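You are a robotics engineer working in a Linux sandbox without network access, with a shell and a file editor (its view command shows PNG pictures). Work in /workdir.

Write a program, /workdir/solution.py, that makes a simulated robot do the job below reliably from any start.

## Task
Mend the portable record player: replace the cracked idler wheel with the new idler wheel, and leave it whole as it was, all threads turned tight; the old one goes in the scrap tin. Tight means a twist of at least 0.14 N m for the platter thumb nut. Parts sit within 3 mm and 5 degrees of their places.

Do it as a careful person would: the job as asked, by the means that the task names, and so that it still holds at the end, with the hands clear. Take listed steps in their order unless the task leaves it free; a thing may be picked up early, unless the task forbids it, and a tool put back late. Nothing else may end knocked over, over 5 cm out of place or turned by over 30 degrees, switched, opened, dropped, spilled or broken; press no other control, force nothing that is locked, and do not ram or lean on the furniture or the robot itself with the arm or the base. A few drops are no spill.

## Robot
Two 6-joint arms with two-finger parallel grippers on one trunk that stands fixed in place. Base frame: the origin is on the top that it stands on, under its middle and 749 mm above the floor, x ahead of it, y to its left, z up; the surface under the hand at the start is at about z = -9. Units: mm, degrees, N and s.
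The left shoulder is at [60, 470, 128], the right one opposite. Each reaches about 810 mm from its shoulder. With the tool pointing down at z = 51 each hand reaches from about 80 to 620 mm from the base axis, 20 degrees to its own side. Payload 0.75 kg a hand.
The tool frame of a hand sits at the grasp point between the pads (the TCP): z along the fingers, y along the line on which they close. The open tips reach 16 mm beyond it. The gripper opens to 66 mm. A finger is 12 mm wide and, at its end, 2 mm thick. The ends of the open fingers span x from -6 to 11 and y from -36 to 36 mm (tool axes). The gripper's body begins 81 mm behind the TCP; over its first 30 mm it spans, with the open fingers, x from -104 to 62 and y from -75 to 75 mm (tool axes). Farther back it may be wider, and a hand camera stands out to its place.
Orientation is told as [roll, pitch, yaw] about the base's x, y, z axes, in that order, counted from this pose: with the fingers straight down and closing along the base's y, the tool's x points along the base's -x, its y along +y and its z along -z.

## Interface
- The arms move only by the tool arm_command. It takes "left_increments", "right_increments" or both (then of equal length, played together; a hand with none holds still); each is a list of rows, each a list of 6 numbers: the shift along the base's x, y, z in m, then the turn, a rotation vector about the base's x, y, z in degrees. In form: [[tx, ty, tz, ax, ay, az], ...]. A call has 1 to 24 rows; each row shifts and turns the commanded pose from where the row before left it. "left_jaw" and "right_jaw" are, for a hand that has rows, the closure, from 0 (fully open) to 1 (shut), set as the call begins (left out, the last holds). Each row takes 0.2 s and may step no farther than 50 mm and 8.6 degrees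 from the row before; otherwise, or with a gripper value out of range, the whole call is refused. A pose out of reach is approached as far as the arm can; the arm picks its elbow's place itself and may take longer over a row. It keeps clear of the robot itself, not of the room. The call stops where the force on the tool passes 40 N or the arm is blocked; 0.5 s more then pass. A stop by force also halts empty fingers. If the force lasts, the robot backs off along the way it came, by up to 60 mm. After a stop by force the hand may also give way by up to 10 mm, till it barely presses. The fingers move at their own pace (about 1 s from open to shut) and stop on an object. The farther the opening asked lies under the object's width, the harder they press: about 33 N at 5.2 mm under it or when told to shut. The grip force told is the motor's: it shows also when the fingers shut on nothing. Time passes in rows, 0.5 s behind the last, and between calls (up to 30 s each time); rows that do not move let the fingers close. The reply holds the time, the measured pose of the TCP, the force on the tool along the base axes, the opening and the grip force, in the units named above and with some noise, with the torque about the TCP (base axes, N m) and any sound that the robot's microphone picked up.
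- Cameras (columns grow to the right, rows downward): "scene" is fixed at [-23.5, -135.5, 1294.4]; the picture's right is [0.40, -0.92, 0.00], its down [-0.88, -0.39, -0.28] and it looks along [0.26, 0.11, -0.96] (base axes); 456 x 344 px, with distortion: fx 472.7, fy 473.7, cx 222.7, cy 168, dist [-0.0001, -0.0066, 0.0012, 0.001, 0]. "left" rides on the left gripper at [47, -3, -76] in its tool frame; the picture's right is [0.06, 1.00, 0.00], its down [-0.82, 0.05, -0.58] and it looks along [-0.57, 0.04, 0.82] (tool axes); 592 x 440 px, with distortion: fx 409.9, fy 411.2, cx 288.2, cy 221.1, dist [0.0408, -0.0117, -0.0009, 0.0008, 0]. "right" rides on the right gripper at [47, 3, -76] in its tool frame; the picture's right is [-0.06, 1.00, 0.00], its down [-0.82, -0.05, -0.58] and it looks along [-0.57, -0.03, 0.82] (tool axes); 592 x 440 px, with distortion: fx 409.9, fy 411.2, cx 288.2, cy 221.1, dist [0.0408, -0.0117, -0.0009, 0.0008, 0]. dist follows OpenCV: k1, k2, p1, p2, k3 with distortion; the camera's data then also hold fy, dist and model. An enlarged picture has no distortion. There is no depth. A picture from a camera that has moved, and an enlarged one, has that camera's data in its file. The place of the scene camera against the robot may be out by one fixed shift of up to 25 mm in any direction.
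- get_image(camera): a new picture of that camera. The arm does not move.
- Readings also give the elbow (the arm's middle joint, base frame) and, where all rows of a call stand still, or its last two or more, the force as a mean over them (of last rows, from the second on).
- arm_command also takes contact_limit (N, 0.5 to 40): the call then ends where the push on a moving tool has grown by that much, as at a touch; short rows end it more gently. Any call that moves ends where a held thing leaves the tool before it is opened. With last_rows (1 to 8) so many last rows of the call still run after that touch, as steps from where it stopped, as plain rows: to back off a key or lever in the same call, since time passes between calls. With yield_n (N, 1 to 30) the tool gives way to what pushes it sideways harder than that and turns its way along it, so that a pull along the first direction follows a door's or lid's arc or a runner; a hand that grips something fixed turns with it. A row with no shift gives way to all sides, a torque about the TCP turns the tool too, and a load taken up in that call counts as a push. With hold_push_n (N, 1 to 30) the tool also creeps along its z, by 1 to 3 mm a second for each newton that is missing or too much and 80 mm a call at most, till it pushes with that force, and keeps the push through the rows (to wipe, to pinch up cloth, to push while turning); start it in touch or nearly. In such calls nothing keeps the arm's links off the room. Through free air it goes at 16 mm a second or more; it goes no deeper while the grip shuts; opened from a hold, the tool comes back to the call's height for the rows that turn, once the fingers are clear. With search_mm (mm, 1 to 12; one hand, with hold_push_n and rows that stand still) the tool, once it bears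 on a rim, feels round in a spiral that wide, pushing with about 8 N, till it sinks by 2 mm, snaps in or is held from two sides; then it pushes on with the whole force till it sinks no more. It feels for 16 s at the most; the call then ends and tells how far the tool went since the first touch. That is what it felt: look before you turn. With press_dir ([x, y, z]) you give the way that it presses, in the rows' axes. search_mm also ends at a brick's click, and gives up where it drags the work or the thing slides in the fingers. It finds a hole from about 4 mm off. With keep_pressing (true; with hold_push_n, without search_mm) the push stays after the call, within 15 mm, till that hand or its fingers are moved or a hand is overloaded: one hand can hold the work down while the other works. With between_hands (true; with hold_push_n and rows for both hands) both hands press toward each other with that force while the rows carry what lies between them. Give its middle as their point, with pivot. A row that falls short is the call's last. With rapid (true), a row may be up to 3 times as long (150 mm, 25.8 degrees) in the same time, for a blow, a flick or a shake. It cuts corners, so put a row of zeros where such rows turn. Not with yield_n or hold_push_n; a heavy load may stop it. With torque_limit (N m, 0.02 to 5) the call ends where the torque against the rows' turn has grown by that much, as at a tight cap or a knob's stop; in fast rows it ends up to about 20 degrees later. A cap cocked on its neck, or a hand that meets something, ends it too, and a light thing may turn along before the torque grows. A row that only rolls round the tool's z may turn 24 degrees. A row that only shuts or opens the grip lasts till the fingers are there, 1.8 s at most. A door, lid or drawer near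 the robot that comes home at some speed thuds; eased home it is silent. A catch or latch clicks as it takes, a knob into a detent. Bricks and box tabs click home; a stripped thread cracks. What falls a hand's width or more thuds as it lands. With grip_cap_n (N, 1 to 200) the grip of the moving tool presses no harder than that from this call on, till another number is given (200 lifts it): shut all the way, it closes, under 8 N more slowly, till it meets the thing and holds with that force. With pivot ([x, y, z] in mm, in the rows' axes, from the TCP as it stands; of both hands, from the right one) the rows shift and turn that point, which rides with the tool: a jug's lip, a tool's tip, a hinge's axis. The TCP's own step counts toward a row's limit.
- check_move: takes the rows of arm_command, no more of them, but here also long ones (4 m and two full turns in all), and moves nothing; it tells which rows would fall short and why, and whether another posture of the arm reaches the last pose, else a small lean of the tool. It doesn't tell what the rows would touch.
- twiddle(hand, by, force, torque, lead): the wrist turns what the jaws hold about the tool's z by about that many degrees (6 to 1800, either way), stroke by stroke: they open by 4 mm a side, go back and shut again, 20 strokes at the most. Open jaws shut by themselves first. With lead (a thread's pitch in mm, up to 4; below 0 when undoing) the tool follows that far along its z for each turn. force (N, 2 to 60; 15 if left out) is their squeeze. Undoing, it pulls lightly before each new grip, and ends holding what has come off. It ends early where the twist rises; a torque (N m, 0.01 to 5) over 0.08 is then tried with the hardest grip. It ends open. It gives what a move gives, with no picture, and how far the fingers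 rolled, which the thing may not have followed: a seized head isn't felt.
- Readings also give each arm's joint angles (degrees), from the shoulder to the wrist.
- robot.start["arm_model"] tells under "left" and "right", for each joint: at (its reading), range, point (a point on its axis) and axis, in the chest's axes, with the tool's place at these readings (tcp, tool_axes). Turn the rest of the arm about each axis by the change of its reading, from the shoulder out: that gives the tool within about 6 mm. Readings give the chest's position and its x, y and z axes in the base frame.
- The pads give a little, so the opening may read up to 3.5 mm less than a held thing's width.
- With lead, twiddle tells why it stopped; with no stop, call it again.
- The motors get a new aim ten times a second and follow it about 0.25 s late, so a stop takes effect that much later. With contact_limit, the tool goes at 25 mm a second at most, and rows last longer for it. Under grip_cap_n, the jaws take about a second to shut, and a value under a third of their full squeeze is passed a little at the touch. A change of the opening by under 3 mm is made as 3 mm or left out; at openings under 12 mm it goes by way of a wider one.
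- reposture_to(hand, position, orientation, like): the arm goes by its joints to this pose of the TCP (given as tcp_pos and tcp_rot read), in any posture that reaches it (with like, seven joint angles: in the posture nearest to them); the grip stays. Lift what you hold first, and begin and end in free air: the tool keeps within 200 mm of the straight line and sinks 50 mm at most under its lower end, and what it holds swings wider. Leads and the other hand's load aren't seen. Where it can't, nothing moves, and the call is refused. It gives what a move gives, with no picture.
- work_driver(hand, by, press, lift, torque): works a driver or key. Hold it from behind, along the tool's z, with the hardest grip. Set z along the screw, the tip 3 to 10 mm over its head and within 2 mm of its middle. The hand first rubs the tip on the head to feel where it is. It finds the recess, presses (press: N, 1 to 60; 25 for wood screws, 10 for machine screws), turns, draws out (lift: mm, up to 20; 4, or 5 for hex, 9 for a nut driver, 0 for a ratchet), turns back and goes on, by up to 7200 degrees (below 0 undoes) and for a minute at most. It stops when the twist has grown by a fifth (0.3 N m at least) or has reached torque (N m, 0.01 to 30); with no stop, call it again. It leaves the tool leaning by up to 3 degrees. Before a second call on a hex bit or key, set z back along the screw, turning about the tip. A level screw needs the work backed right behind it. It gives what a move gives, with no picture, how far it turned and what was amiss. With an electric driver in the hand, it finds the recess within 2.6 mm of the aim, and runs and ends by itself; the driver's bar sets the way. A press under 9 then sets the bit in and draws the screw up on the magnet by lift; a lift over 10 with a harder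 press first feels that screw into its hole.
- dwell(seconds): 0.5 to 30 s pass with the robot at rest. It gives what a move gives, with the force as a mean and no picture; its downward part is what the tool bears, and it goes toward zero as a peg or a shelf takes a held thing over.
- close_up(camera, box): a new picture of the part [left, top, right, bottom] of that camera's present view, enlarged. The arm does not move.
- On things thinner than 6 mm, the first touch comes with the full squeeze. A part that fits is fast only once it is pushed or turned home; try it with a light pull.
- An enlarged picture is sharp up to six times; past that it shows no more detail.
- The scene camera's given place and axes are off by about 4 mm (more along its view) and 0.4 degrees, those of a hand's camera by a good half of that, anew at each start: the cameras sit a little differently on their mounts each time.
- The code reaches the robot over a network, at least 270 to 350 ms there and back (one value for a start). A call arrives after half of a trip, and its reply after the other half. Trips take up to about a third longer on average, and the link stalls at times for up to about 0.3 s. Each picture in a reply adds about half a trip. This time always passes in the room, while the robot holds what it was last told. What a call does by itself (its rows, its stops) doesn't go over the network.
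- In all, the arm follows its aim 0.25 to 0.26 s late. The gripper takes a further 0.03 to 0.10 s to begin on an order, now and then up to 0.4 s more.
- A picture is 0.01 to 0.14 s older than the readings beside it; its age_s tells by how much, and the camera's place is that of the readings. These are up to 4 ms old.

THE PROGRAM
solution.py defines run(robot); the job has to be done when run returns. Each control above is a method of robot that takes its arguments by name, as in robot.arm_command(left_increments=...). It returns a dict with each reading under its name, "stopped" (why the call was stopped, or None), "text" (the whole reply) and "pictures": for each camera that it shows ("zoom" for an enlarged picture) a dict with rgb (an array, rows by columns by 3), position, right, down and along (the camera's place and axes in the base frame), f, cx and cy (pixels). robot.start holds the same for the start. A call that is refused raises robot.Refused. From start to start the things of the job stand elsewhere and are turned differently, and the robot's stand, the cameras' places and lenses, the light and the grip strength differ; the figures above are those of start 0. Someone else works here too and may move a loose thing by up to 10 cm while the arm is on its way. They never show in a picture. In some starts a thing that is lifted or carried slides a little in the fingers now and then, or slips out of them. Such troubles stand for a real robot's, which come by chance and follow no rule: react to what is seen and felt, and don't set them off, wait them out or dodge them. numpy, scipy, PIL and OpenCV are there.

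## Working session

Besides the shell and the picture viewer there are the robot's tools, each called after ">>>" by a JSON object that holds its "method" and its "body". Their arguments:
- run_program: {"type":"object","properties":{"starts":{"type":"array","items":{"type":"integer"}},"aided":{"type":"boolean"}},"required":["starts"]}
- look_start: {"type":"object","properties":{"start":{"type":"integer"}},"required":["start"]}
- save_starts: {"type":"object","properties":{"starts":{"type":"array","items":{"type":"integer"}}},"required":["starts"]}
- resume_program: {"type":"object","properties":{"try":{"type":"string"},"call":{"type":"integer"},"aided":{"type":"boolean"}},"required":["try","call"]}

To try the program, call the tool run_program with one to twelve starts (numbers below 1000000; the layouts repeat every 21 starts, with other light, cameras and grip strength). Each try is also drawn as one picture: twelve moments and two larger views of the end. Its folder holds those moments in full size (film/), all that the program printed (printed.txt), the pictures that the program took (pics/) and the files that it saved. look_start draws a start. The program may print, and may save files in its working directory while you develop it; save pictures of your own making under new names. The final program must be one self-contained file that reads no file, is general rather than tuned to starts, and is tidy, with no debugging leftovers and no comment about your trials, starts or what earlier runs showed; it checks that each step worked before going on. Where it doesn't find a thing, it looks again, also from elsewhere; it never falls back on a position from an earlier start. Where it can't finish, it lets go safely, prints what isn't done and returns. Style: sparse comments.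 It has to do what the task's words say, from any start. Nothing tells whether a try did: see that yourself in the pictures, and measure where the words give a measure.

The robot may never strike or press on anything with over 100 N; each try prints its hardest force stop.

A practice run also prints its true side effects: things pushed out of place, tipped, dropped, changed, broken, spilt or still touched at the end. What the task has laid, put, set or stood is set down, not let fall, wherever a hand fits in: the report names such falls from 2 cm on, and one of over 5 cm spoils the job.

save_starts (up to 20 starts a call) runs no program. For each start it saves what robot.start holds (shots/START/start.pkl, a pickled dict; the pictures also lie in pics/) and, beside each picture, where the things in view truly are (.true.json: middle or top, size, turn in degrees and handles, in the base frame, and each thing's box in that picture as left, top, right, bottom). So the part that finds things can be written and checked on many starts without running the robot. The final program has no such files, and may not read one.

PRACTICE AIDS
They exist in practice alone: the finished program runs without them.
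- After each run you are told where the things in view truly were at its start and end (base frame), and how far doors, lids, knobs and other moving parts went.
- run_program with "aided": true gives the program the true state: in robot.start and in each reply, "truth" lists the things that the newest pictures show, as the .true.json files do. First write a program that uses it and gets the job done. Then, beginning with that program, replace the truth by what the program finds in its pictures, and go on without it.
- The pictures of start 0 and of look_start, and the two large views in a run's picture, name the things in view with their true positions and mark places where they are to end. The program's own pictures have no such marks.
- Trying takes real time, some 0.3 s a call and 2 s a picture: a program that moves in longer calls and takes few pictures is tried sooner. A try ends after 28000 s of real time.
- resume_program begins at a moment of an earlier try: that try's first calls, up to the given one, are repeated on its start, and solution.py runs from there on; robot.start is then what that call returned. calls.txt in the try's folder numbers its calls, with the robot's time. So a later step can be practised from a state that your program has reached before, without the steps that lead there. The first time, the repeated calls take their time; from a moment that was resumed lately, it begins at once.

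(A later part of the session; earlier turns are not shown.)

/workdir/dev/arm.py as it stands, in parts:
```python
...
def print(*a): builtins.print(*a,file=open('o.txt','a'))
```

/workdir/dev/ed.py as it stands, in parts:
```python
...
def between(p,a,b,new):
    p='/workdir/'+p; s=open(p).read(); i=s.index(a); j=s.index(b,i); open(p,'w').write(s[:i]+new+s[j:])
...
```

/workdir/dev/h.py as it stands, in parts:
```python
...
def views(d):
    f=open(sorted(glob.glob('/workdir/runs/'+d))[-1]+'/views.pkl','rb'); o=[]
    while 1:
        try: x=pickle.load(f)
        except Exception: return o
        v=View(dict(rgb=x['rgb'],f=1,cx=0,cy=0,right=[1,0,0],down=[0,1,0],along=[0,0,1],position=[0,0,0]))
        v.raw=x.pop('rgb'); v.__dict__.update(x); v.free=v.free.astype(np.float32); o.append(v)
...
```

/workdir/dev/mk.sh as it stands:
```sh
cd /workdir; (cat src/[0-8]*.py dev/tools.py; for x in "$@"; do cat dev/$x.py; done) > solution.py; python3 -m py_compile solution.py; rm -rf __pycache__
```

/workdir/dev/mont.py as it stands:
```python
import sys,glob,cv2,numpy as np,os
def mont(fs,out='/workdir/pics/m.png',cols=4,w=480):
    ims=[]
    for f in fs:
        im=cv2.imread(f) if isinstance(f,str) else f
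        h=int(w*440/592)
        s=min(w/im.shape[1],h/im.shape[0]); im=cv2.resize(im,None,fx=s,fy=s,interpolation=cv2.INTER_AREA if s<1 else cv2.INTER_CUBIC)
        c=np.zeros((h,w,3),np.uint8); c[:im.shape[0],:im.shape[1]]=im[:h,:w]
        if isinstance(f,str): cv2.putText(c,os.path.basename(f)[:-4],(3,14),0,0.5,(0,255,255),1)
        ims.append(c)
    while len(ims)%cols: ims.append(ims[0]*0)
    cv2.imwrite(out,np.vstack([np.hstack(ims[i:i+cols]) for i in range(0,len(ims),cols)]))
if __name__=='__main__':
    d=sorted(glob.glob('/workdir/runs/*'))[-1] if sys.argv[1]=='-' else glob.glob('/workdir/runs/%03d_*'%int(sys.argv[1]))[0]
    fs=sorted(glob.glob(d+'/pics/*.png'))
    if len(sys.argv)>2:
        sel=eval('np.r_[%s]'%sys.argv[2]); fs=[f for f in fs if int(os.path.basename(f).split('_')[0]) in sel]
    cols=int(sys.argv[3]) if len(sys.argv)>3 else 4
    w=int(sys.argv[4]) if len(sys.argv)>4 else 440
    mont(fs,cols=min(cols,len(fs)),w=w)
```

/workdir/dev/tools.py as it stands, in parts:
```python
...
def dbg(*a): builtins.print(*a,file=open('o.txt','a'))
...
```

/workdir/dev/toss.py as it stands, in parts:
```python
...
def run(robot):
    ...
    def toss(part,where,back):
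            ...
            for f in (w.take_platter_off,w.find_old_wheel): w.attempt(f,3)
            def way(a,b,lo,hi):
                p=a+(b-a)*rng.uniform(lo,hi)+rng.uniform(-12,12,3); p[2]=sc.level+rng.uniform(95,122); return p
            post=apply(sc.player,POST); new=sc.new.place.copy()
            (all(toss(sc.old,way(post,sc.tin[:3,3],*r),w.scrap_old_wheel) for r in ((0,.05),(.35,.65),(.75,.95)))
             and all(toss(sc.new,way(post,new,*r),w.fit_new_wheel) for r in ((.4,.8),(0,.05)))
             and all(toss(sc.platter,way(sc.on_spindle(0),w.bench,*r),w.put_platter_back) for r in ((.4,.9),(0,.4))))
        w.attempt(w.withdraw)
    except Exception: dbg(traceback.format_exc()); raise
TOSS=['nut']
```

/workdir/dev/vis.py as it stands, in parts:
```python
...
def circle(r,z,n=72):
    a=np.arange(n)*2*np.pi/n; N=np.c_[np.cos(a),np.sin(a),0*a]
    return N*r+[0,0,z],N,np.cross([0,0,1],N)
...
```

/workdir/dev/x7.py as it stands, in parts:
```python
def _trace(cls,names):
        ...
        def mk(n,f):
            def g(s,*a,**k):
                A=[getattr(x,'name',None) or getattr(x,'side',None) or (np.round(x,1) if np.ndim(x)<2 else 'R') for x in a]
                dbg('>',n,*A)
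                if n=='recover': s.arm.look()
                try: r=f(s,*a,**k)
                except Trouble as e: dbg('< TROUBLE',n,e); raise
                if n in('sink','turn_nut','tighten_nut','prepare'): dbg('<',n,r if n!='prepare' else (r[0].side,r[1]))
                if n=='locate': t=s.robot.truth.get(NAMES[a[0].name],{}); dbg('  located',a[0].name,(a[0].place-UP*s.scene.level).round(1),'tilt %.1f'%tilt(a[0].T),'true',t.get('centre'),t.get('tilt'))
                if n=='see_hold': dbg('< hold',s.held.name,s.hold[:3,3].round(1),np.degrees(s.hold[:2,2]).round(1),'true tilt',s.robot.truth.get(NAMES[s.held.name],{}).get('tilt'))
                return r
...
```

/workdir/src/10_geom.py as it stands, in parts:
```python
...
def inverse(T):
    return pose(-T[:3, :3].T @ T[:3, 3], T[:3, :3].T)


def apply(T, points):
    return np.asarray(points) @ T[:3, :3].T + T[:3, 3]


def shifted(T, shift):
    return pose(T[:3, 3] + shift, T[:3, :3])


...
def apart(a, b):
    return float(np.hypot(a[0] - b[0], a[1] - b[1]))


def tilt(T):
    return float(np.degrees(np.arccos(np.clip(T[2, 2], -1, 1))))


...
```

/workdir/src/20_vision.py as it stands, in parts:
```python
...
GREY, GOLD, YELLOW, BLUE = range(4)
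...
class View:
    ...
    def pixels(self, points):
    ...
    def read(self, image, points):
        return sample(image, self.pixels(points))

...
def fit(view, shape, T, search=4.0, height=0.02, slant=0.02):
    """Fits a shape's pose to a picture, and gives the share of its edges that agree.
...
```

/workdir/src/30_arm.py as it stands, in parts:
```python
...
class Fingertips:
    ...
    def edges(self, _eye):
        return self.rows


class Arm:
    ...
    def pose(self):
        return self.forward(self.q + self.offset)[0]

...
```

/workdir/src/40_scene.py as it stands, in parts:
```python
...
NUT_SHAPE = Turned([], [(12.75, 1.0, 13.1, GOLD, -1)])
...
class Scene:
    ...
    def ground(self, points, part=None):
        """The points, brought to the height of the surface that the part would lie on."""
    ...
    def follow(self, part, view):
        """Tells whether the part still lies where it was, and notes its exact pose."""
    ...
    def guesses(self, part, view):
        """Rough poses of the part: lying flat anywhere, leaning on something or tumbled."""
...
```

```bash
cd /workdir; python3 - <<'E'
s=open('dev/x7.py').read()
s=s.replace("(np.round(x,1) if np.ndim(x)<2 else 'R')","('-' if x is None else np.round(x,1) if np.ndim(x)<2 else 'R')")
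s=s.replace("except Exception: dbg(traceback.format_exc()); raise","except Exception as e: dbg(traceback.format_exc()); print('CRASH',repr(e)[:200])")
open('dev/x7.py','w').write(s)
s=open('dev/toss.py').read()
s=s.replace("except Exception: dbg(traceback.format_exc()); raise","except Exception as e: dbg(traceback.format_exc()); print('CRASH',repr(e)[:200])")
open('dev/toss.py','w').write(s)
E
cat dev/tools.py dev/drop.py dev/sum.sh dev/after.sh dev/vw.py; sh dev/mk.sh x7 toss; ls; ls runs 2>/dev/null | tail -3; df -h . | tail -1
```

```text
# ---- dev tools
import pickle, builtins, time, traceback
np.set_printoptions(precision=2,suppress=True,linewidth=220)
def dbg(*a): builtins.print(*a,file=open('o.txt','a'))
class Log:
    def __init__(s,robot): s.n=0; s.said=set(); s.r=robot; s.start=robot.start; s.Refused=robot.Refused; s.truth={t['name']:t for t in robot.start.get('truth',[])}
    def __getattr__(s,n):
        def f(**k):
            r=getattr(s.r,n)(**k); s.n+=1
            for p in r.get('pictures',{}).values(): s.rgb=np.asarray(p['rgb'])
            s.truth.update({t['name']:t for t in r.get('truth',[])})
            x=' / '.join(l for l in r['text'].split('\n') if not l.startswith(('left_','right_','chest','t:','left joints','right joints')))[:400]
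            key=''.join(c for c in x if c.isalpha())
            if r.get('stopped') or key not in s.said or 'sound' in x: s.said.add(key); dbg('  !!',s.n,x)
            return r
        return f
def show(s,tag,G=None):
    e='' if G is None else 'err %s %s'%((s.tcp-G[:3,3]).round(1),np.degrees(turn_of(s.pose[:3,:3]@G[:3,:3].T)).round(1))
    dbg(s.robot.n,s.side[0],tag,s.reply['t'],s.tcp.round(1),e,'qe',np.degrees(s.command-s.q),s.reading('ft_force'),s.reading('ft_torque')[2],s.reading('opening'),s.reading('grip_force'))
def _wrap():
    mv,sd,lk=Arm.move,Arm.send,Arm.look
    def move(s,G,*a,**k):
        s._G=G
        try: return mv(s,G,*a,**k)
        finally: s._G=None
    def send(s,c,**k):
        
        try: sd(s,c,**k)
        finally:
            pickle.dump((s.robot.n,s.side,s.q,s.command,s.reading('ft_force'),s.load,s.reading('grip_force'),len(c),s.reading('ft_torque')),open('q.pkl','ab'))
            show(s,'%d'%len(c),getattr(s,'_G',None))
    def look(s,*a,**k):
        v=lk(s,*a,**k); v.tool=s.pose; v.side=s.side; v.n=s.robot.n; v.opening=s.reading('opening'); v.truth=dict(s.robot.truth)
        d=dict(v.__dict__); d['rgb']=s.robot.rgb; d.pop('layers'); d['free']=d['free'].astype(np.uint8); d['q']=s.q
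        pickle.dump(d,open('views.pkl','ab')); dbg(s.robot.n,'look',s.side); return v
    Arm.move,Arm.send,Arm.look=move,send,look
_wrap()
import sys,types
def _reg():
    m=types.ModuleType(Arm.__module__); m.__dict__.update(globals()); sys.modules[Arm.__module__]=m
def keep(name,job):
    _reg()
    class P(pickle.Pickler):
        def persistent_id(s,o): return 'robot' if o is job.robot else None
    P(open(name+'.pkl','wb')).dump(job); dbg('KEEP',name,job.robot.n)
def back(robot,path):
    _reg()
    class U(pickle.Unpickler):
        def persistent_load(s,o): return robot
    return U(open('/workdir/runs/'+path+'.pkl','rb')).load()
_fit=fit
def fit(view,shape,T,*a,**k):
    U,s=_fit(view,shape,T,*a,**k); n=[k for k,v in globals().items() if v is shape]
    dbg('     fit',n[0][:-6] if n else 'tips',U[:3,3].round(1),'d',(U-T)[:3,3].round(1),'tilt %.1f share %.2f'%(tilt(U),s)); return U,s
# dev only: lets parts go in mid-carry, to exercise the recovery code
def _drops():
    st=dict(job=None,left=None,done=set(),step=None,rng=None)
    at,sd=Repair.attempt,Arm.send
    def attempt(s,step,*a):
        if st['rng'] is None: st['rng']=np.random.default_rng(int(abs(s.robot.start['left_tcp_pos'][0]*10+s.robot.start['right_tcp_pos'][1]*1000)))
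        st.update(job=s,left=int(st['rng'].integers(1,DROP_ROWS.get(step.__name__,18))) if st['rng'].random()<DROP_P.get(step.__name__,0) else None)
        return at(s,step,*a)
    def send(s,c,**k):
        w=st['job']
        if w and w.held and st['left'] is not None and getattr(s,'_G',None) is not None:
            if st['left']<=len(c):
                n,st['left']=st['left'],None
                sd(s,c[:n],**k); dbg('  !! DROP stopped',w.held.name,(apply(inverse(w.scene.player)@s.pose,w.hold[:3,3])).round())
                sd(s,[c[min(n,len(c)-1)]*.3+c[n-1]*.7],**{s.side+'_jaw':1-(w.held.width+6)/OPEN})
                if s.tcp[2]-TIP>w.scene.heights(s.tcp,w.held)+max(w.held.height,w.held.pinch+11): s.jaws(0)
                else: s.rise(25); s.jaws(0)
                raise Stopped('dropped '+w.held.name)
            st['left']-=len(c)
        return sd(s,c,**k)
    Repair.attempt,Arm.send=attempt,send
DROP_P=dict(take_nut_off=.8,take_platter_off=.5,scrap_old_wheel=.7,fit_new_wheel=.7,put_platter_back=.5,put_nut_back=.8)
DROP_ROWS=dict(take_nut_off=8,take_platter_off=18,scrap_old_wheel=18,fit_new_wheel=18,put_platter_back=21,put_nut_back=30)
_drops()
#!/bin/sh
# usage: sum.sh RUNGLOB  : troubles, stops and bad sinks
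for d in /workdir/runs/$1; do echo "## $(basename $d)"; awk '/^=====/{h=$0;next} /^< TROUBLE|^  !!.*(stopped|sound|left the)|^Traceback|Error/{if($0!~/torque grew/){if(h)print h;h="";print}} /^< sink/{if($3>2.5||$3<-2.5){if(h)print h;h="";printf "< sink %.1f\n",$3}}' $d/o.txt | cut -c1-170 | uniq -c | cut -c6-; done
#!/bin/sh
# usage: after.sh RUN PATTERN NTH LINES : trace without the single moves
awk -v pat="$2" -v n=$3 '$0~pat{c++} c>=n' /workdir/runs/$1/o.txt | grep -v "^[0-9]* [lr] [0-9]" | head -$4 | cut -c1-150
exec(open('/workdir/dev/h.py').read())
ims=[]
for a in sys.argv[1:]:
    r,ns=a.split(':'); ns=list(map(int,ns.split(',')))
    for v in views(r):
        if v.n in ns: im=draw(v,[],1); cv2.putText(im,'%s %d'%(r[-3:],v.n),(5,20),0,.7,(255,255,255),2); ims.append(im)
mont(ims,cols=3,w=480)
bak
dev
pics
runs
shots
solution.py
src
start0
027_start136
027_start137
027_start139
/dev/vda        252G  6.9G   75G   9% /
```

>>> {"method": "run_program", "body": {"starts": [131,134], "aided": true}}

```text
start 131: the program ran to its end; ended at 980 s after 562 calls; force stops 0; side effects: none; picture: runs/028_start131/film.png
truly, at the start (base frame, mm): portable record player middle [342.0, 78.0, 59.0], turned -77.0 degrees; new idler wheel middle [299.0, -257.0, 17.0], turned -92.0 degrees; turntable platter middle [342.0, 114.0, 88.0], turned -77.0 degrees; platter thumb nut middle [342.0, 114.0, 111.0], turned -77.0 degrees; phono scrap top [433.0, -299.0, 9.0], turned -91.0 degrees; record player project board middle [363.0, -18.0, 7.0], turned -91.0 degrees; scrap tin middle [433.0, -299.0, 16.0], turned -91.0 degrees; record player leaflet middle [633.0, -22.0, 129.0], turned -91.0 degrees
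truly, at the end (base frame, mm): portable record player middle [342.0, 78.0, 59.0], turned -77.0 degrees; new idler wheel middle [299.0, -257.0, 17.0], turned -92.0 degrees; turntable platter middle [343.0, 114.0, 88.0], turned -77.0 degrees; platter thumb nut middle [236.0, 171.0, 83.0], turned -168.0 degrees; phono scrap top [433.0, -299.0, 9.0], turned -91.0 degrees; scrap tin middle [433.0, -299.0, 16.0], turned -91.0 degrees
Trouble: the thumb nut is no longer where it was.
Trouble: the thumb nut is no longer where it was.
Trouble: the thumb nut is no longer where it was.
Trouble: the thumb nut is no longer where it was.
Trouble: the thumb nut is no longer where it was.
Trouble: the thumb nut is no longer where it was.
Trouble: the thumb nut is no longer where it was.
FAILED back thumb nut

start 134: the program ran to its end; ended at 1233 s after 701 calls; force stops 0; side effects: none; picture: runs/028_start134/film.png
truly, at the start (base frame, mm): portable record player middle [354.0, -10.0, 61.0], turned -112.0 degrees; new idler wheel middle [291.0, -245.0, 19.0], turned -94.0 degrees; turntable platter middle [374.0, 20.0, 90.0], turned -112.0 degrees; platter thumb nut middle [374.0, 20.0, 113.0], turned -112.0 degrees; phono scrap top [283.0, -340.0, 11.0], turned -91.0 degrees; scrap tin middle [283.0, -340.0, 18.0], turned -91.0 degrees; record player project board middle [362.0, -8.0, 9.0], turned -93.0 degrees
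truly, at the end (base frame, mm): portable record player middle [354.0, -10.0, 61.0], turned -112.0 degrees; new idler wheel middle [291.0, -245.0, 19.0], turned -94.0 degrees; turntable platter middle [375.0, 20.0, 90.0], turned 157.0 degrees; platter thumb nut middle [317.0, 122.0, 79.0], turned 56.0 degrees; phono scrap top [283.0, -340.0, 11.0], turned -91.0 degrees; scrap tin middle [283.0, -340.0, 18.0], turned -91.0 degrees
```

```bash
cd /workdir; sh dev/sum.sh '028_*'
```

```text
## 028_start131
 1   !! DROP stopped thumb nut [  1.  -3. 126.]
 2 < TROUBLE pick the thumb nut is no longer where it was
 1   !! BACK stopped True [272.0, 16.0, 77.0] 0 219
 1   !! DROP stopped thumb nut [  6.  -4. 119.]
 1   !! BACK stopped True [271.0, 15.0, 77.0] 0 87
 1 < TROUBLE pick the thumb nut is no longer where it was
 1   !! DROP stopped thumb nut [ -6.   3. 117.]
 1   !! BACK stopped True [236.0, 165.0, 77.0] 0 71
 1   !! DROP stopped thumb nut [-54. -63. 126.]
 4 < TROUBLE pick the thumb nut is no longer where it was
 1   !! BACK stopped False [236.0, 171.0, 83.0] 85 141
## 028_start134
 1   !! DROP stopped thumb nut [  1.  -8. 122.]
 1   !! BACK stopped True [317.0, 123.0, 79.0] 0 163
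 1   !! DROP stopped thumb nut [-48. -75. 122.]
 1 < sink -10.6
 1   !! BACK stopped True [318.0, 120.0, 79.0] 0 98
 1   !! DROP stopped thumb nut [ -7.  -1. 121.]
 1   !! BACK stopped True [319.0, 122.0, 79.0] 0 73
 1   !! DROP stopped thumb nut [ 44. -45. 119.]
 1 < sink -3.7
 1   !! BACK stopped True [255.0, -26.0, 79.0] 0 77
 1   !! DROP stopped thumb nut [ -2.  -2. 116.]
 1   !! BACK stopped True [318.0, 121.0, 79.0] 0 152
 1   !! DROP stopped thumb nut [ 14.  -1. 126.]
 1   !! BACK stopped True [317.0, 122.0, 79.0] 0 108
```

```bash
cd /workdir; sh dev/after.sh 028_start131 DROP 1 2000 | grep -v "     fit" | head -60; echo ......;  sh dev/after.sh 028_start131 DROP 4 3000 | awk '/     fit/{l=$0;next} {if(l&&/TROUBLE|located/)print l;l="";print}' | head -60
```

```text
  !! DROP stopped thumb nut [  1.  -3. 126.]
> recover
177 look left
> locate thumb nut -
184 look left
186 look left
189 look left
191 look left
  located thumb nut [336.   74.7 100.1] tilt 179.9 true [341.0, 73.0, 96.0] 180
> pick thumb nut right 35
196 look right
> see_hold 0.2 0.5
209 look right
< hold thumb nut [-5.4 -0.3  6.3] [32.9 -0.2] true tilt 178
> see_hold 3.0 4.0
213 look right
< hold thumb nut [-6.1 -0.3  8. ] [31.   0.6] true tilt 112
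> sink [266.1  15.7  70.8]
< sink 0.7390320295674997
> release
> locate thumb nut -
227 look left
229 look left
232 look left
234 look left
  located thumb nut [254.   24.5  78.7] tilt 86.8 true [266.0, 19.0, 83.0] 85
> pick thumb nut left -14
238 look left
< TROUBLE pick the thumb nut is no longer where it was
> recover
239 look left
> locate thumb nut -
244 look left
  located thumb nut [254.   24.3  78.9] tilt 87.7 true [266.0, 19.0, 83.0] 85
> pick thumb nut left -14
248 look left
< TROUBLE pick the thumb nut is no longer where it was
> recover
249 look left
> locate thumb nut -
254 look left
  located thumb nut [254.   24.1  79. ] tilt 87.9 true [266.0, 19.0, 83.0] 85
> pick thumb nut right -21
260 look right
> see_hold 0.2 0.5
269 look right
< hold thumb nut [11.3  0.3 13.6] [-54.1  -2.2] true tilt 85
> see_hold 3.0 4.0
272 look right
< hold thumb nut [12.8  0.8 10.7] [-53.7  -2.7] true tilt 29
> sink [266.1  15.7  70.8]
< sink 0.10016297826369969
> release
> locate thumb nut -
293 look left
295 look left
298 look left
300 look left
  located thumb nut [267.7  17.4  65. ] tilt 0.0 true [272.0, 16.0, 77.0] 0
  !! BACK stopped True [272.0, 16.0, 77.0] 0 219
......
  !! DROP stopped thumb nut [-54. -63. 126.]
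> recover
478 look left
> locate thumb nut -
485 look left
487 look left
490 look left
492 look left
     fit NUT [231.5 174.7  86.6] d [-1.1  0.1  0.2] tilt 179.6 share 0.92
  located thumb nut [231.5 174.7  80.8] tilt 179.6 true [236.0, 172.0, 77.0] 180
> pick thumb nut left -35
495 look left
> see_hold 0.2 0.5
504 look left
< hold thumb nut [ 4.4 -0.1  8.4] [-32.7  -0.1] true tilt 180
> see_hold 3.0 4.0
507 look left
< hold thumb nut [ 4.4 -0.1  8.3] [-32.6  -0.1] true tilt 113
> sink [232.6 167.1  70.8]
< sink 1.226353387320546
> release
> locate thumb nut -
520 look left
522 look left
525 look left
527 look left
     fit NUT [229.8 180.5  84.3] d [-0.   0.   0.1] tilt 86.1 share 1.00
  located thumb nut [229.8 180.5  78.6] tilt 86.1 true [236.0, 171.0, 83.0] 85
> pick thumb nut left -35
530 look left
     fit NUT [230.2 180.1  84.4] d [ 0.5 -0.3  0.1] tilt 86.1 share 0.55
< TROUBLE pick the thumb nut is no longer where it was
> recover
531 look left
> locate thumb nut -
536 look left
     fit NUT [230.1 180.4  84.7] d [ 0.3 -0.1  0.3] tilt 86.7 share 1.00
  located thumb nut [230.1 180.4  78.9] tilt 86.7 true [236.0, 171.0, 83.0] 85
> pick thumb nut left -35
539 look left
     fit NUT [230.1 180.1  84.7] d [-0.  -0.3  0. ] tilt 86.9 share 0.52
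< TROUBLE pick the thumb nut is no longer where it was
> recover
540 look left
> locate thumb nut -
545 look left
     fit NUT [229.6 180.7  84.9] d [-0.4  0.3  0.2] tilt 86.9 share 1.00
  located thumb nut [229.6 180.7  79.1] tilt 86.9 true [236.0, 171.0, 83.0] 85
> pick thumb nut left -35
548 look left
     fit NUT [229.8 180.2  84.7] d [ 0.2 -0.4 -0.1] tilt 87.2 share 0.53
< TROUBLE pick the thumb nut is no longer where it was
> recover
549 look left
> locate thumb nut -
554 look left
     fit NUT [230.  180.6  85. ] d [ 0.3 -0.1  0.2] tilt 87.0 share 1.00
  located thumb nut [230.  180.6  79.3] tilt 87.0 true [236.0, 171.0, 83.0] 85
> pick thumb nut left -35
557 look left
```

```bash
cd /workdir; python3 dev/vw.py 028_start131:238,530,536
```

```text
(no output)
```

View /workdir/pics/m.png

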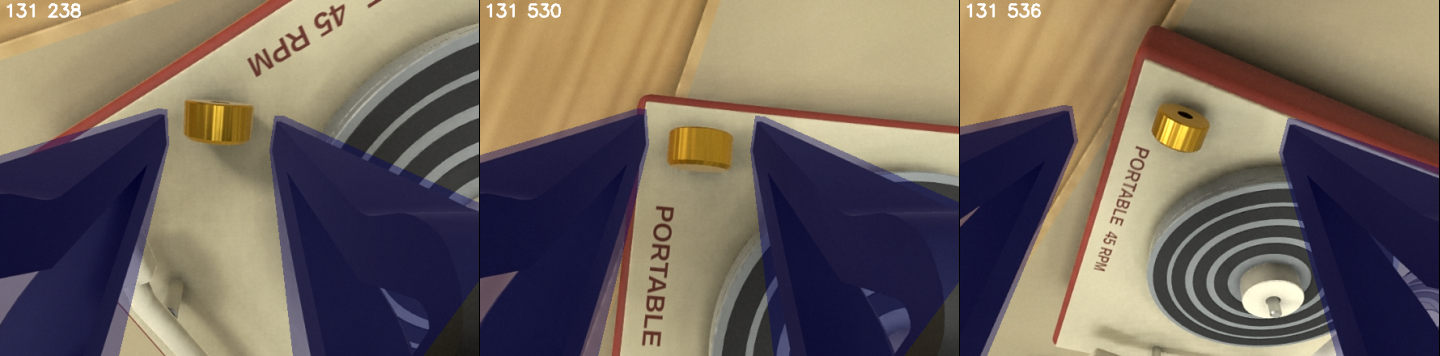

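```bash
cd /workdir; python3 - <<'E'
exec(open('/workdir/dev/ed.py').read())
between(S,'    def follow(self, part, view):','    def guesses(self, part, view):','''    def follow(self, part, view):
        """Tells whether the part still lies where it was, and notes its exact pose."""
        flat = tilt(part.T) < 8
        guess, height, least, reach = pose(part.place) if flat else part.T, 8.0, 0.52, 8.0
        if part is self.nut:  # too small for its distance to show
            below = self.ground(part.place) - part.place
            guess, reach = shifted(guess, below * (abs(below[2]) < 4)), 5.0
            height, least = (0.3, 0.58) if flat else (2.0, 0.42)
        T, share = fit(view, part.shape, guess, 5.0, height, 0.3 if flat else 2.0)
        if share < least or apart(T[:3, 3], part.place) > reach:
            return False
        part.T = T
        return True

''')
E
cat dev/ed.py; grep -n "def follow" -A18 src/40_scene.py; sh dev/mk.sh x7 toss
```

```text
def sub(p,*pairs):
    p='/workdir/'+p; s=open(p).read()
    for a,b in pairs:
        assert s.count(a)==1,(p,a,s.count(a)); s=s.replace(a,b)
    open(p,'w').write(s)
def between(p,a,b,new):
    p='/workdir/'+p; s=open(p).read(); i=s.index(a); j=s.index(b,i); open(p,'w').write(s[:i]+new+s[j:])
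G,V,A,S,H,J='src/10_geom.py src/20_vision.py src/30_arm.py src/40_scene.py src/50_hands.py src/60_job.py'.split()
124:    def follow(self, part, view):
125-        """Tells whether the part still lies where it was, and notes its exact pose."""
126-        flat = tilt(part.T) < 8
127-        guess, height, least, reach = pose(part.place) if flat else part.T, 8.0, 0.52, 8.0
128-        if part is self.nut:  # too small for its distance to show
129-            below = self.ground(part.place) - part.place
130-            guess, reach = shifted(guess, below * (abs(below[2]) < 4)), 5.0
131-            height, least = (0.3, 0.58) if flat else (2.0, 0.42)
132-        T, share = fit(view, part.shape, guess, 5.0, height, 0.3 if flat else 2.0)
133-        if share < least or apart(T[:3, 3], part.place) > reach:
134-            return False
135-        part.T = T
136-        return True
137-
138-    def guesses(self, part, view):
139-        """Rough poses of the part: lying flat anywhere, leaning on something or tumbled."""
140-        places = self.ground(grid(*(range(low, high, 3) for low, high in TABLE.T), [0]), part)
141-        places = places[np.linalg.norm(places - view.T[:3, 3], axis=1) < 480]
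142-        yield from map(pose, scan(view, part.shape, places))
```

>>> {"method": "run_program", "body": {"starts": [131,135,136,137,139,128], "aided": true}}

```text
start 131: the program ran to its end; ended at 451 s after 255 calls; force stops 0; side effects: none; picture: runs/029_start131/film.png
truly, at the start (base frame, mm): portable record player middle [342.0, 78.0, 59.0], turned -77.0 degrees; new idler wheel middle [299.0, -257.0, 17.0], turned -92.0 degrees; turntable platter middle [342.0, 114.0, 88.0], turned -77.0 degrees; platter thumb nut middle [342.0, 114.0, 111.0], turned -77.0 degrees; phono scrap top [433.0, -299.0, 9.0], turned -91.0 degrees; record player project board middle [363.0, -18.0, 7.0], turned -91.0 degrees; scrap tin middle [433.0, -299.0, 16.0], turned -91.0 degrees; record player leaflet middle [633.0, -22.0, 129.0], turned -91.0 degrees
truly, at the end (base frame, mm): portable record player middle [342.0, 78.0, 59.0], turned -77.0 degrees; new idler wheel middle [299.0, -257.0, 17.0], turned -92.0 degrees; turntable platter middle [343.0, 114.0, 88.0], turned -77.0 degrees; platter thumb nut middle [236.0, 164.0, 77.0], turned -91.0 degrees; phono scrap top [433.0, -299.0, 9.0], turned -91.0 degrees; scrap tin middle [433.0, -299.0, 16.0], turned -91.0 degrees
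Trouble: the thumb nut is no longer where it was.
Trouble: the thumb nut is no longer where it was.
Trouble: the thumb nut is no longer where it was.
Trouble: the thumb nut is no longer where it was.
FAILED back thumb nut

start 135: the program ran to its end; ended at 566 s after 330 calls; force stops 0; side effects: none; picture: runs/029_start135/film.png
truly, at the start (base frame, mm): portable record player middle [373.0, -91.0, 55.0], turned -84.0 degrees; new idler wheel middle [289.0, -297.0, 13.0], turned -96.0 degrees; turntable platter middle [378.0, -56.0, 84.0], turned -84.0 degrees; platter thumb nut middle [378.0, -56.0, 107.0], turned -84.0 degrees; phono scrap top [420.0, -348.0, 5.0], turned -95.0 degrees; scrap tin middle [420.0, -348.0, 12.0], turned -95.0 degrees; record player project board middle [369.0, -63.0, 3.0], turned -95.0 degrees
truly, at the end (base frame, mm): portable record player middle [373.0, -91.0, 55.0], turned -84.0 degrees; new idler wheel middle [289.0, -297.0, 13.0], turned -96.0 degrees; turntable platter middle [378.0, -56.0, 84.0], turned -84.0 degrees; platter thumb nut middle [280.0, 9.0, 73.0], turned -38.0 degrees; phono scrap top [420.0, -348.0, 5.0], turned -95.0 degrees; scrap tin middle [420.0, -348.0, 12.0], turned -95.0 degrees; record player project board middle [369.0, -63.0, 3.0], turned -95.0 degrees; record player leaflet middle [648.0, -132.0, 124.0], turned -95.0 degrees
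Trouble: the thumb nut is no longer where it was.
Trouble: the thumb nut is no longer where it was.
FAILED toss

start 136: the program ran to its end; ended at 1206 s after 678 calls; force stops 0; side effects: none; picture: runs/029_start136/film.png
truly, at the start (base frame, mm): portable record player middle [356.0, -40.0, 54.0], turned -81.0 degrees; new idler wheel middle [314.0, -231.0, 12.0], turned -89.0 degrees; turntable platter middle [358.0, -4.0, 83.0], turned -81.0 degrees; platter thumb nut middle [358.0, -4.0, 106.0], turned -81.0 degrees; phono scrap top [451.0, -266.0, 4.0], turned -88.0 degrees; scrap tin middle [451.0, -266.0, 11.0], turned -88.0 degrees; record player project board middle [365.0, 11.0, 2.0], turned -88.0 degrees; record player leaflet middle [641.0, 43.0, 123.0], turned -88.0 degrees
truly, at the end (base frame, mm): portable record player middle [356.0, -40.0, 54.0], turned -81.0 degrees; new idler wheel middle [314.0, -231.0, 12.0], turned -89.0 degrees; turntable platter middle [359.0, -4.0, 83.0], turned -105.0 degrees; platter thumb nut middle [261.0, 49.0, 72.0], turned -147.0 degrees; phono scrap top [451.0, -266.0, 4.0], turned -88.0 degrees; scrap tin middle [451.0, -266.0, 11.0], turned -88.0 degrees

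start 137: the program ran to its end; ended at 697 s after 430 calls; force stops 0; side effects: none; picture: runs/029_start137/film.png
truly, at the start (base frame, mm): portable record player middle [338.0, 71.0, 56.0], turned -66.0 degrees; new idler wheel middle [311.0, -300.0, 14.0], turned -85.0 degrees; turntable platter middle [331.0, 106.0, 85.0], turned -66.0 degrees; platter thumb nut middle [331.0, 106.0, 108.0], turned -66.0 degrees; phono scrap top [281.0, -196.0, 6.0], turned 34.0 degrees; scrap tin middle [281.0, -196.0, 13.0], turned 34.0 degrees; record player project board middle [345.0, -55.0, 4.0], turned -84.0 degrees; record player leaflet middle [620.0, 38.0, 126.0], turned -85.0 degrees
truly, at the end (base frame, mm): portable record player middle [338.0, 71.0, 56.0], turned -66.0 degrees; new idler wheel middle [311.0, -300.0, 14.0], turned -85.0 degrees; turntable platter middle [331.0, 106.0, 85.0], turned -67.0 degrees; platter thumb nut middle [218.0, 137.0, 74.0], turned -83.0 degrees; phono scrap top [281.0, -196.0, 6.0], turned 34.0 degrees; scrap tin middle [281.0, -196.0, 13.0], turned 34.0 degrees; record player project board middle [345.0, -55.0, 4.0], turned -84.0 degrees
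Trouble: the thumb nut is no longer where it was.
Trouble: the thumb nut is no longer where it was.
FAILED toss

start 139: the program ran to its end; ended at 872 s after 489 calls; force stops 0; side effects: none; picture: runs/029_start139/film.png
truly, at the start (base frame, mm): portable record player middle [359.0, 21.0, 59.0], turned -75.0 degrees; new idler wheel middle [297.0, -245.0, 17.0], turned -94.0 degrees; turntable platter middle [358.0, 57.0, 88.0], turned -75.0 degrees; platter thumb nut middle [358.0, 57.0, 110.0], turned -75.0 degrees; phono scrap top [430.0, -291.0, 9.0], turned -93.0 degrees; record player project board middle [369.0, -8.0, 7.0], turned -93.0 degrees; scrap tin middle [430.0, -291.0, 16.0], turned -93.0 degrees; record player leaflet middle [651.0, 24.0, 128.0], turned -92.0 degrees
truly, at the end (base frame, mm): portable record player middle [359.0, 21.0, 59.0], turned -75.0 degrees; new idler wheel middle [297.0, -245.0, 17.0], turned -94.0 degrees; turntable platter middle [358.0, 57.0, 88.0], turned -74.0 degrees; platter thumb nut middle [253.0, 102.0, 77.0], turned 149.0 degrees; phono scrap top [430.0, -291.0, 9.0], turned -93.0 degrees; scrap tin middle [430.0, -291.0, 16.0], turned -93.0 degrees
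Trouble: the thumb nut is no longer where it was.
Trouble: the thumb nut is no longer where it was.
Trouble: the thumb nut is no longer where it was.
Trouble: the thumb nut is no longer where it was.
FAILED back thumb nut

start 128: the program ran to its end; ended at 1241 s after 766 calls; force stops 0; side effects: none; picture: runs/029_start128/film.png
truly, at the start (base frame, mm): portable record player middle [361.0, 131.0, 61.0], turned -101.0 degrees; new idler wheel middle [306.0, -227.0, 19.0], turned -90.0 degrees; turntable platter middle [376.0, 164.0, 90.0], turned -101.0 degrees; platter thumb nut middle [376.0, 164.0, 112.0], turned -101.0 degrees; phono scrap top [442.0, -265.0, 11.0], turned -89.0 degrees; record player project board middle [362.0, 14.0, 9.0], turned -89.0 degrees; scrap tin middle [442.0, -265.0, 18.0], turned -89.0 degrees; record player leaflet middle [653.0, 20.0, 130.0], turned -88.0 degrees
truly, at the end (base frame, mm): portable record player middle [361.0, 131.0, 61.0], turned -101.0 degrees; turntable platter middle [376.0, 164.0, 90.0], turned -101.0 degrees; platter thumb nut middle [294.0, 257.0, 79.0], turned -146.0 degrees; phono scrap top [442.0, -265.0, 11.0], turned -89.0 degrees; scrap tin middle [442.0, -265.0, 18.0], turned -89.0 degrees
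Trouble: the thumb nut does not sit well in the fingers.
Trouble: the left hand was stopped: stopped in row 3 (left hand): the held thing left the tool; the commanded pose is now the measured one.
```

```bash
cd /workdir; cat > dev/brief.sh <<'E'
#!/bin/sh
# usage: brief.sh RUN PATTERN NTH LINES : trace with only the last fit before each result
sh /workdir/dev/after.sh "$1" "$2" $3 100000 | awk '/     fit/{l=$0;next} /^> (see_hold|release|sink|recover)/{next} {if(l&&/TROUBLE|located/)print l;l="";print}' | head -$4
E
sh dev/sum.sh '029_*'; for s in 131 135 137 139; do echo "### $s"; sh dev/brief.sh 029_start$s "TROUBLE pick" 1 11; done
```

```text
## 029_start128
 1   !! DROP stopped thumb nut [  2.  -3. 118.]
 1   !! BACK stopped True [301.0, 254.0, 79.0] 0 65
 1   !! DROP stopped thumb nut [ -4. -38. 123.]
 1   !! BACK stopped True [300.0, 254.0, 79.0] 0 56
 1   !! DROP stopped thumb nut [ -2.  -1. 125.]
 1 < TROUBLE see_hold the thumb nut does not sit well in the fingers
 1 < TROUBLE pick the thumb nut does not sit well in the fingers
 1   !! 400 stopped in row 3 (left hand): the held thing left the tool; the commanded pose is now the measured one
 1 < TROUBLE pick the left hand was stopped: stopped in row 3 (left hand): the held thing left the tool; the commanded pose is now the measured one
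 1   !! BACK stopped True [300.0, 254.0, 79.0] 0 216
 1   !! DROP stopped thumb nut [ -6. -91. 122.]
 1   !! BACK stopped True [304.0, 254.0, 79.0] 0 155
 1   !! DROP stopped thumb nut [ -6.   3. 118.]
 1   !! BACK stopped True [301.0, 254.0, 79.0] 0 66
 1   !! DROP stopped thumb nut [ 15. -17. 117.]
 1 < sink 6.7
 1   !! BACK stopped True [294.0, 257.0, 79.0] 0 176
## 029_start131
 1   !! DROP stopped thumb nut [  2.  -3. 126.]
 4 < TROUBLE pick the thumb nut is no longer where it was
 1   !! BACK stopped False [236.0, 164.0, 77.0] 0 126
## 029_start135
 1 < sink 3.1
 1   !! DROP stopped thumb nut [  4.   1. 117.]
 1   !! BACK stopped True [294.0, -144.0, 73.0] 0 68
 1   !! DROP stopped thumb nut [ 50. -92. 120.]
 1   !! BACK stopped True [291.0, -114.0, 73.0] 0 4
 1   !! DROP stopped thumb nut [ -4.   5. 120.]
 1   !! BACK stopped True [280.0, 9.0, 73.0] 0 71
 2 < TROUBLE pick the thumb nut is no longer where it was
## 029_start136
 1   !! DROP stopped thumb nut [  5.  -7. 122.]
 1   !! BACK stopped True [283.0, -97.0, 72.0] 0 77
 1   !! DROP stopped thumb nut [-19.  -9. 119.]
 1   !! BACK stopped True [280.0, -94.0, 72.0] 0 168
 1   !! DROP stopped thumb nut [  5.   6. 118.]
 1   !! BACK stopped True [259.0, 52.0, 72.0] 0 170
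 1   !! DROP stopped thumb nut [-58. -49. 120.]
 1   !! BACK stopped True [254.0, 52.0, 72.0] 0 94
 1   !! DROP stopped thumb nut [  2.  -4. 118.]
 1   !! BACK stopped True [255.0, 55.0, 72.0] 0 99
 1   !! DROP stopped thumb nut [-69. -85. 117.]
 1   !! BACK stopped True [261.0, 49.0, 72.0] 0 4
## 029_start137
 1 < sink 2.6
 1   !! DROP stopped thumb nut [ -7.  -3. 124.]
 1   !! BACK stopped True [217.0, 138.0, 74.0] 0 73
 1   !! DROP stopped thumb nut [-28. -46. 120.]
 1   !! BACK stopped True [219.0, 138.0, 74.0] 0 38
 1   !! DROP stopped thumb nut [  6.   4. 127.]
 1   !! BACK stopped True [217.0, 137.0, 74.0] 0 69
 1   !! DROP stopped thumb nut [-33. -64. 127.]
 1   !! BACK stopped True [218.0, 137.0, 74.0] 0 63
 2 < TROUBLE pick the thumb nut is no longer where it was
## 029_start139
 1   !! DROP stopped thumb nut [ -5.   6. 117.]
 1   !! BACK stopped True [250.0, 105.0, 77.0] 0 76
 1   !! DROP stopped thumb nut [-22. -10. 118.]
 1   !! BACK stopped True [285.0, -41.0, 77.0] 0 158
 1   !! DROP stopped thumb nut [ -3.  -5. 122.]
 1   !! BACK stopped True [251.0, 105.0, 77.0] 0 75
 1   !! DROP stopped thumb nut [ 22. -80. 121.]
 4 < TROUBLE pick the thumb nut is no longer where it was
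 1   !! BACK stopped False [253.0, 102.0, 77.0] 0 123
### 131
< TROUBLE pick the thumb nut is no longer where it was
224 look left
> locate thumb nut -
229 look left
     fit NUT [231.6 165.2  79.8] d [-0.6  0.7  1. ] tilt 26.4 share 0.62
  located thumb nut [231.6 165.2  73.9] tilt 26.4 true [236.0, 164.0, 77.0] 0
> pick thumb nut left 28
232 look left
     fit NUT [232.2 167.4  77.5] d [ 0.5  2.2 -2.3] tilt 26.6 share 0.30
< TROUBLE pick the thumb nut is no longer where it was
233 look left
### 135
< TROUBLE pick the thumb nut is no longer where it was
316 look right
> prepare thumb nut [ 303.9 -102.8  121.5]
> locate thumb nut right
321 look right
     fit NUT [285.4  14.   65.6] d [ 0.3 -0.2  0. ] tilt 0.0 share 0.80
  located thumb nut [285.4  14.   65. ] tilt 0.0 true [280.0, 9.0, 73.0] 0
< prepare ('right', 0)
> pick thumb nut right 0
324 look right
     fit NUT [285.   14.4  65.6] d [-0.4  0.4  0.1] tilt 0.0 share 0.57
### 137
< TROUBLE pick the thumb nut is no longer where it was
417 look left
> prepare thumb nut [331.6 111.2 123.2]
> locate thumb nut left
422 look left
     fit NUT [221.3 139.3  67.7] d [ 0.1 -0.2  0. ] tilt 0.0 share 0.83
  located thumb nut [221.3 139.3  65. ] tilt 0.0 true [218.0, 137.0, 74.0] 0
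< prepare ('left', 0)
> pick thumb nut left 0
425 look left
     fit NUT [221.  139.4  67.7] d [-0.3  0.1  0.1] tilt 0.0 share 0.57
### 139
< TROUBLE pick the thumb nut is no longer where it was
458 look left
> locate thumb nut -
463 look left
     fit NUT [256.6  99.5  77.4] d [-0.2  0.1  0.3] tilt 32.6 share 0.62
  located thumb nut [256.6  99.5  72.8] tilt 32.6 true [253.0, 102.0, 77.0] 0
> pick thumb nut left 35
466 look left
     fit NUT [255.3 102.1  73.9] d [-1.3  2.6 -3.6] tilt 32.8 share 0.35
< TROUBLE pick the thumb nut is no longer where it was
467 look left
```

```bash
cd /workdir; python3 dev/vw.py 029_start131:229,232 029_start135:324 029_start137:425 029_start139:463,466;  sh dev/brief.sh 029_start131 "DROP" 1 30; sh dev/brief.sh 029_start139 "DROP" 4 30
```

```text
  !! DROP stopped thumb nut [  2.  -3. 126.]
171 look left
> locate thumb nut -
178 look left
180 look left
182 look left
185 look left
187 look left
     fit NUT [280.3  23.4  83.9] d [-0.   0.1  0.1] tilt 83.1 share 0.93
  located thumb nut [280.3  23.4  77.9] tilt 83.1 true [279.0, 27.0, 83.0] 85
> pick thumb nut left 21
190 look left
203 look left
< hold thumb nut [-9.6 -0.8 16. ] [49.7  4.6] true tilt 85
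208 look left
< hold thumb nut [-9.2 -0.8 16.2] [49.9  3.9] true tilt 25
< sink 0.5598258004627354
> locate thumb nut -
220 look left
     fit NUT [232.3 164.5  78.9] d [-1.6  0.3  1.5] tilt 26.5 share 0.56
  located thumb nut [232.3 164.5  72.9] tilt 26.5 true [236.0, 164.0, 77.0] 0
> pick thumb nut left 28
223 look left
     fit NUT [232.5 166.6  75.1] d [ 0.2  2.1 -3.8] tilt 27.0 share 0.32
< TROUBLE pick the thumb nut is no longer where it was
224 look left
> locate thumb nut -
229 look left
     fit NUT [231.6 165.2  79.8] d [-0.6  0.7  1. ] tilt 26.4 share 0.62
  located thumb nut [231.6 165.2  73.9] tilt 26.4 true [236.0, 164.0, 77.0] 0
  !! DROP stopped thumb nut [ 22. -80. 121.]
409 look left
> locate thumb nut -
416 look left
418 look left
420 look left
423 look left
425 look left
     fit NUT [120.1  48.4   5.7] d [ 0.2 -1.2  1.1] tilt 81.8 share 0.98
  located thumb nut [120.1  48.4   1.1] tilt 81.8 true [121.0, 58.0, 8.0] 85
> pick thumb nut left 14
428 look left
438 look left
< hold thumb nut [-9.7  0.9 15.2] [52.5 -4.3] true tilt 85
442 look left
< hold thumb nut [-9.5  0.8 14.7] [52.9 -3.9] true tilt 35
< sink -0.24976856534321423
> locate thumb nut -
454 look left
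     fit NUT [256.8  99.4  77.1] d [ 2.4 -1.1  0.7] tilt 32.8 share 0.58
  located thumb nut [256.8  99.4  72.5] tilt 32.8 true [253.0, 102.0, 77.0] 0
> pick thumb nut left 35
457 look left
     fit NUT [255.5 101.9  73.5] d [-1.3  2.5 -3.6] tilt 33.2 share 0.40
< TROUBLE pick the thumb nut is no longer where it was
458 look left
> locate thumb nut -
463 look left
     fit NUT [256.6  99.5  77.4] d [-0.2  0.1  0.3] tilt 32.6 share 0.62
  located thumb nut [256.6  99.5  72.8] tilt 32.6 true [253.0, 102.0, 77.0] 0
```

View /workdir/pics/m.png

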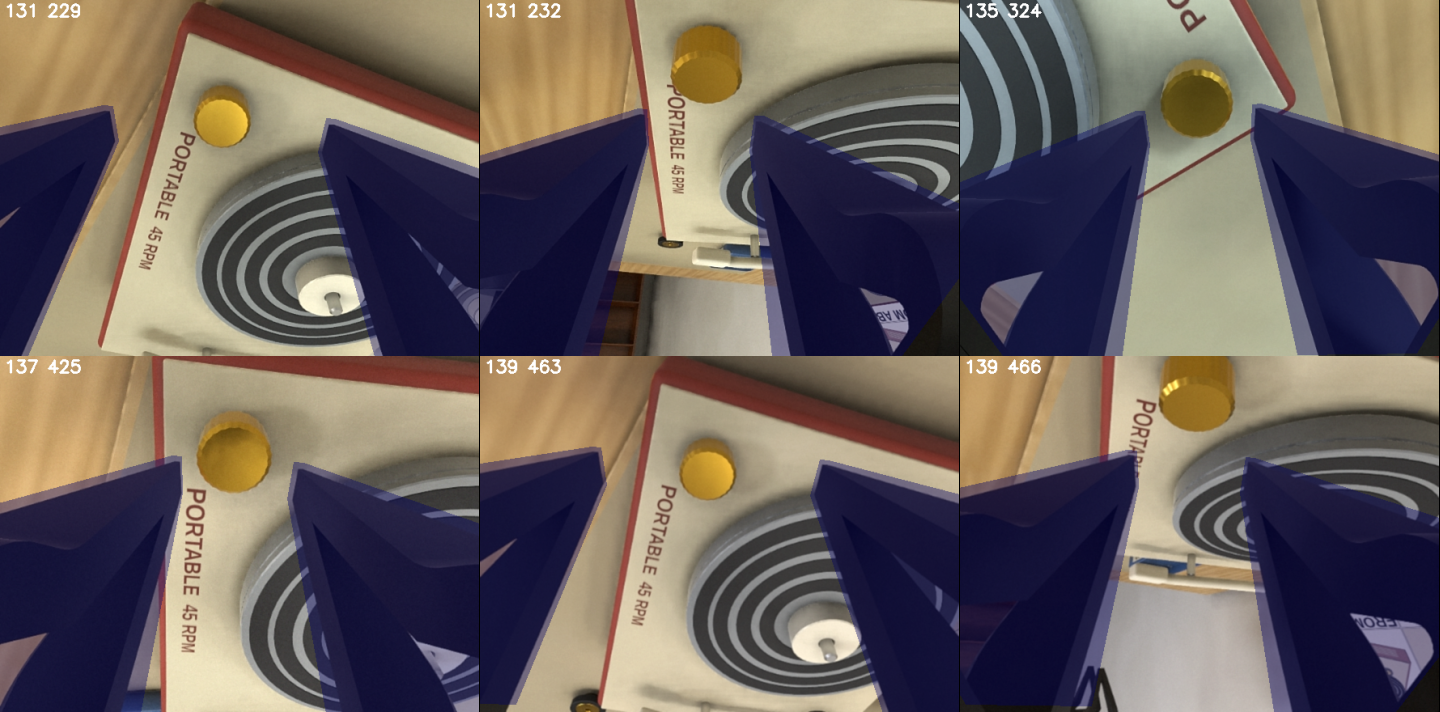

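```bash
cd /workdir; cat dev/h.py; cat > dev/g6.py <<'E'
exec(open('/workdir/dev/h.py').read())
ims=[]
for r,n,p in (('029_start135',324,[285,14.4,65.6]),('029_start137',425,[221,139.4,67.7]),('029_start135',321,[285,14.4,65.6])):
    for v in views(r):
        if v.n==n:
            T,s=fit(v,NUT_SHAPE,pose(p),5,.3,.3); print(T[:3,3],s)
            E=NUT_SHAPE.edges(apply(inverse(T),v.T[:3,3])); uv=v.pixels(apply(T,E[:,:3])); c=uv.mean(0).astype(int)
            for src in (np.clip(v.rgb,0,255),np.repeat(np.clip(v.layers[...,GOLD:GOLD+1]*1.5+60,0,255),3,2)):
                im=cv2.resize(np.uint8(src[c[1]-60:c[1]+60,c[0]-60:c[0]+60,::-1]),None,fx=4,fy=4,interpolation=cv2.INTER_CUBIC).copy()
                for u in uv: cv2.circle(im,tuple(((u-c+60.5)*4).astype(int)),2,(0,0,255),-1)
                ims.append(im)
cv2.imwrite('/workdir/pics/m.png',np.vstack([np.hstack(ims[0::2]),np.hstack(ims[1::2])]))
E
python3 dev/g6.py
```

```text
import pickle,glob,os,sys
sys.path.insert(0,'/workdir/dev')
from mont import mont
for f in sorted(glob.glob('/workdir/src/[0-8]*.py')): exec(compile(open(f).read(),f,'exec'))
np.set_printoptions(precision=2,suppress=True,linewidth=200)
def load(d):
    f=open(glob.glob('/workdir/runs/'+d)[0]+'/log.pkl','rb'); o=[]
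    while 1:
        try: o.append(pickle.load(f))
        except Exception: return o
def draw(v,items,k=2):
    im=cv2.resize(np.clip(v.rgb*(0.6+0.4*v.free[...,None])+[0,0,40]*(1-v.free[...,None]),0,255).astype(np.uint8)[:,:,::-1],None,fx=k,fy=k,interpolation=cv2.INTER_CUBIC)
    for sh,T in items:
        P=sh if isinstance(sh,np.ndarray) else sh.edges(apply(inverse(T),v.T[:3,3]))[:,:3]
        for p in v.pixels(apply(T,P)): cv2.circle(im,tuple(np.clip(((p+.5)*k-.5)*16,-1e6,1e6).astype(int)),20,(0,255,0),-1,cv2.LINE_AA,4)
    return im
def views(d):
    f=open(sorted(glob.glob('/workdir/runs/'+d))[-1]+'/views.pkl','rb'); o=[]
    while 1:
        try: x=pickle.load(f)
        except Exception: return o
        v=View(dict(rgb=x['rgb'],f=1,cx=0,cy=0,right=[1,0,0],down=[0,1,0],along=[0,0,1],position=[0,0,0]))
        v.raw=x.pop('rgb'); v.__dict__.update(x); v.free=v.free.astype(np.float32); o.append(v)
def crop(v,items,p,half,k=4):
    im=draw(v,items,k); u=(v.pixels(np.array(p,float))*k).astype(int); h=int(half*v.scale(np.array(p,float))*k)
    return cv2.getRectSubPix(im,(int(2.69*h),2*h),(float(u[0]),float(u[1])))
def job(path):
    import types
    class U(pickle.Unpickler):
        def persistent_load(s,o): return None
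        def find_class(s,m,n): return globals()[n] if n in globals() and not m.startswith(('numpy','scipy')) else super().find_class(m,n)
    return U(open('/workdir/runs/'+path+'.pkl','rb')).load()
def qs(d):
    f=open('/workdir/runs/'+d+'/q.pkl','rb'); o=[]
    while 1:
        try: o.append(pickle.load(f))
        except Exception: return o
[285.03  14.36  65.7 ] 0.5666666666666667
[221.03 139.41  67.78] 0.5833333333333334
[285.44  13.95  65.64] 0.8
```

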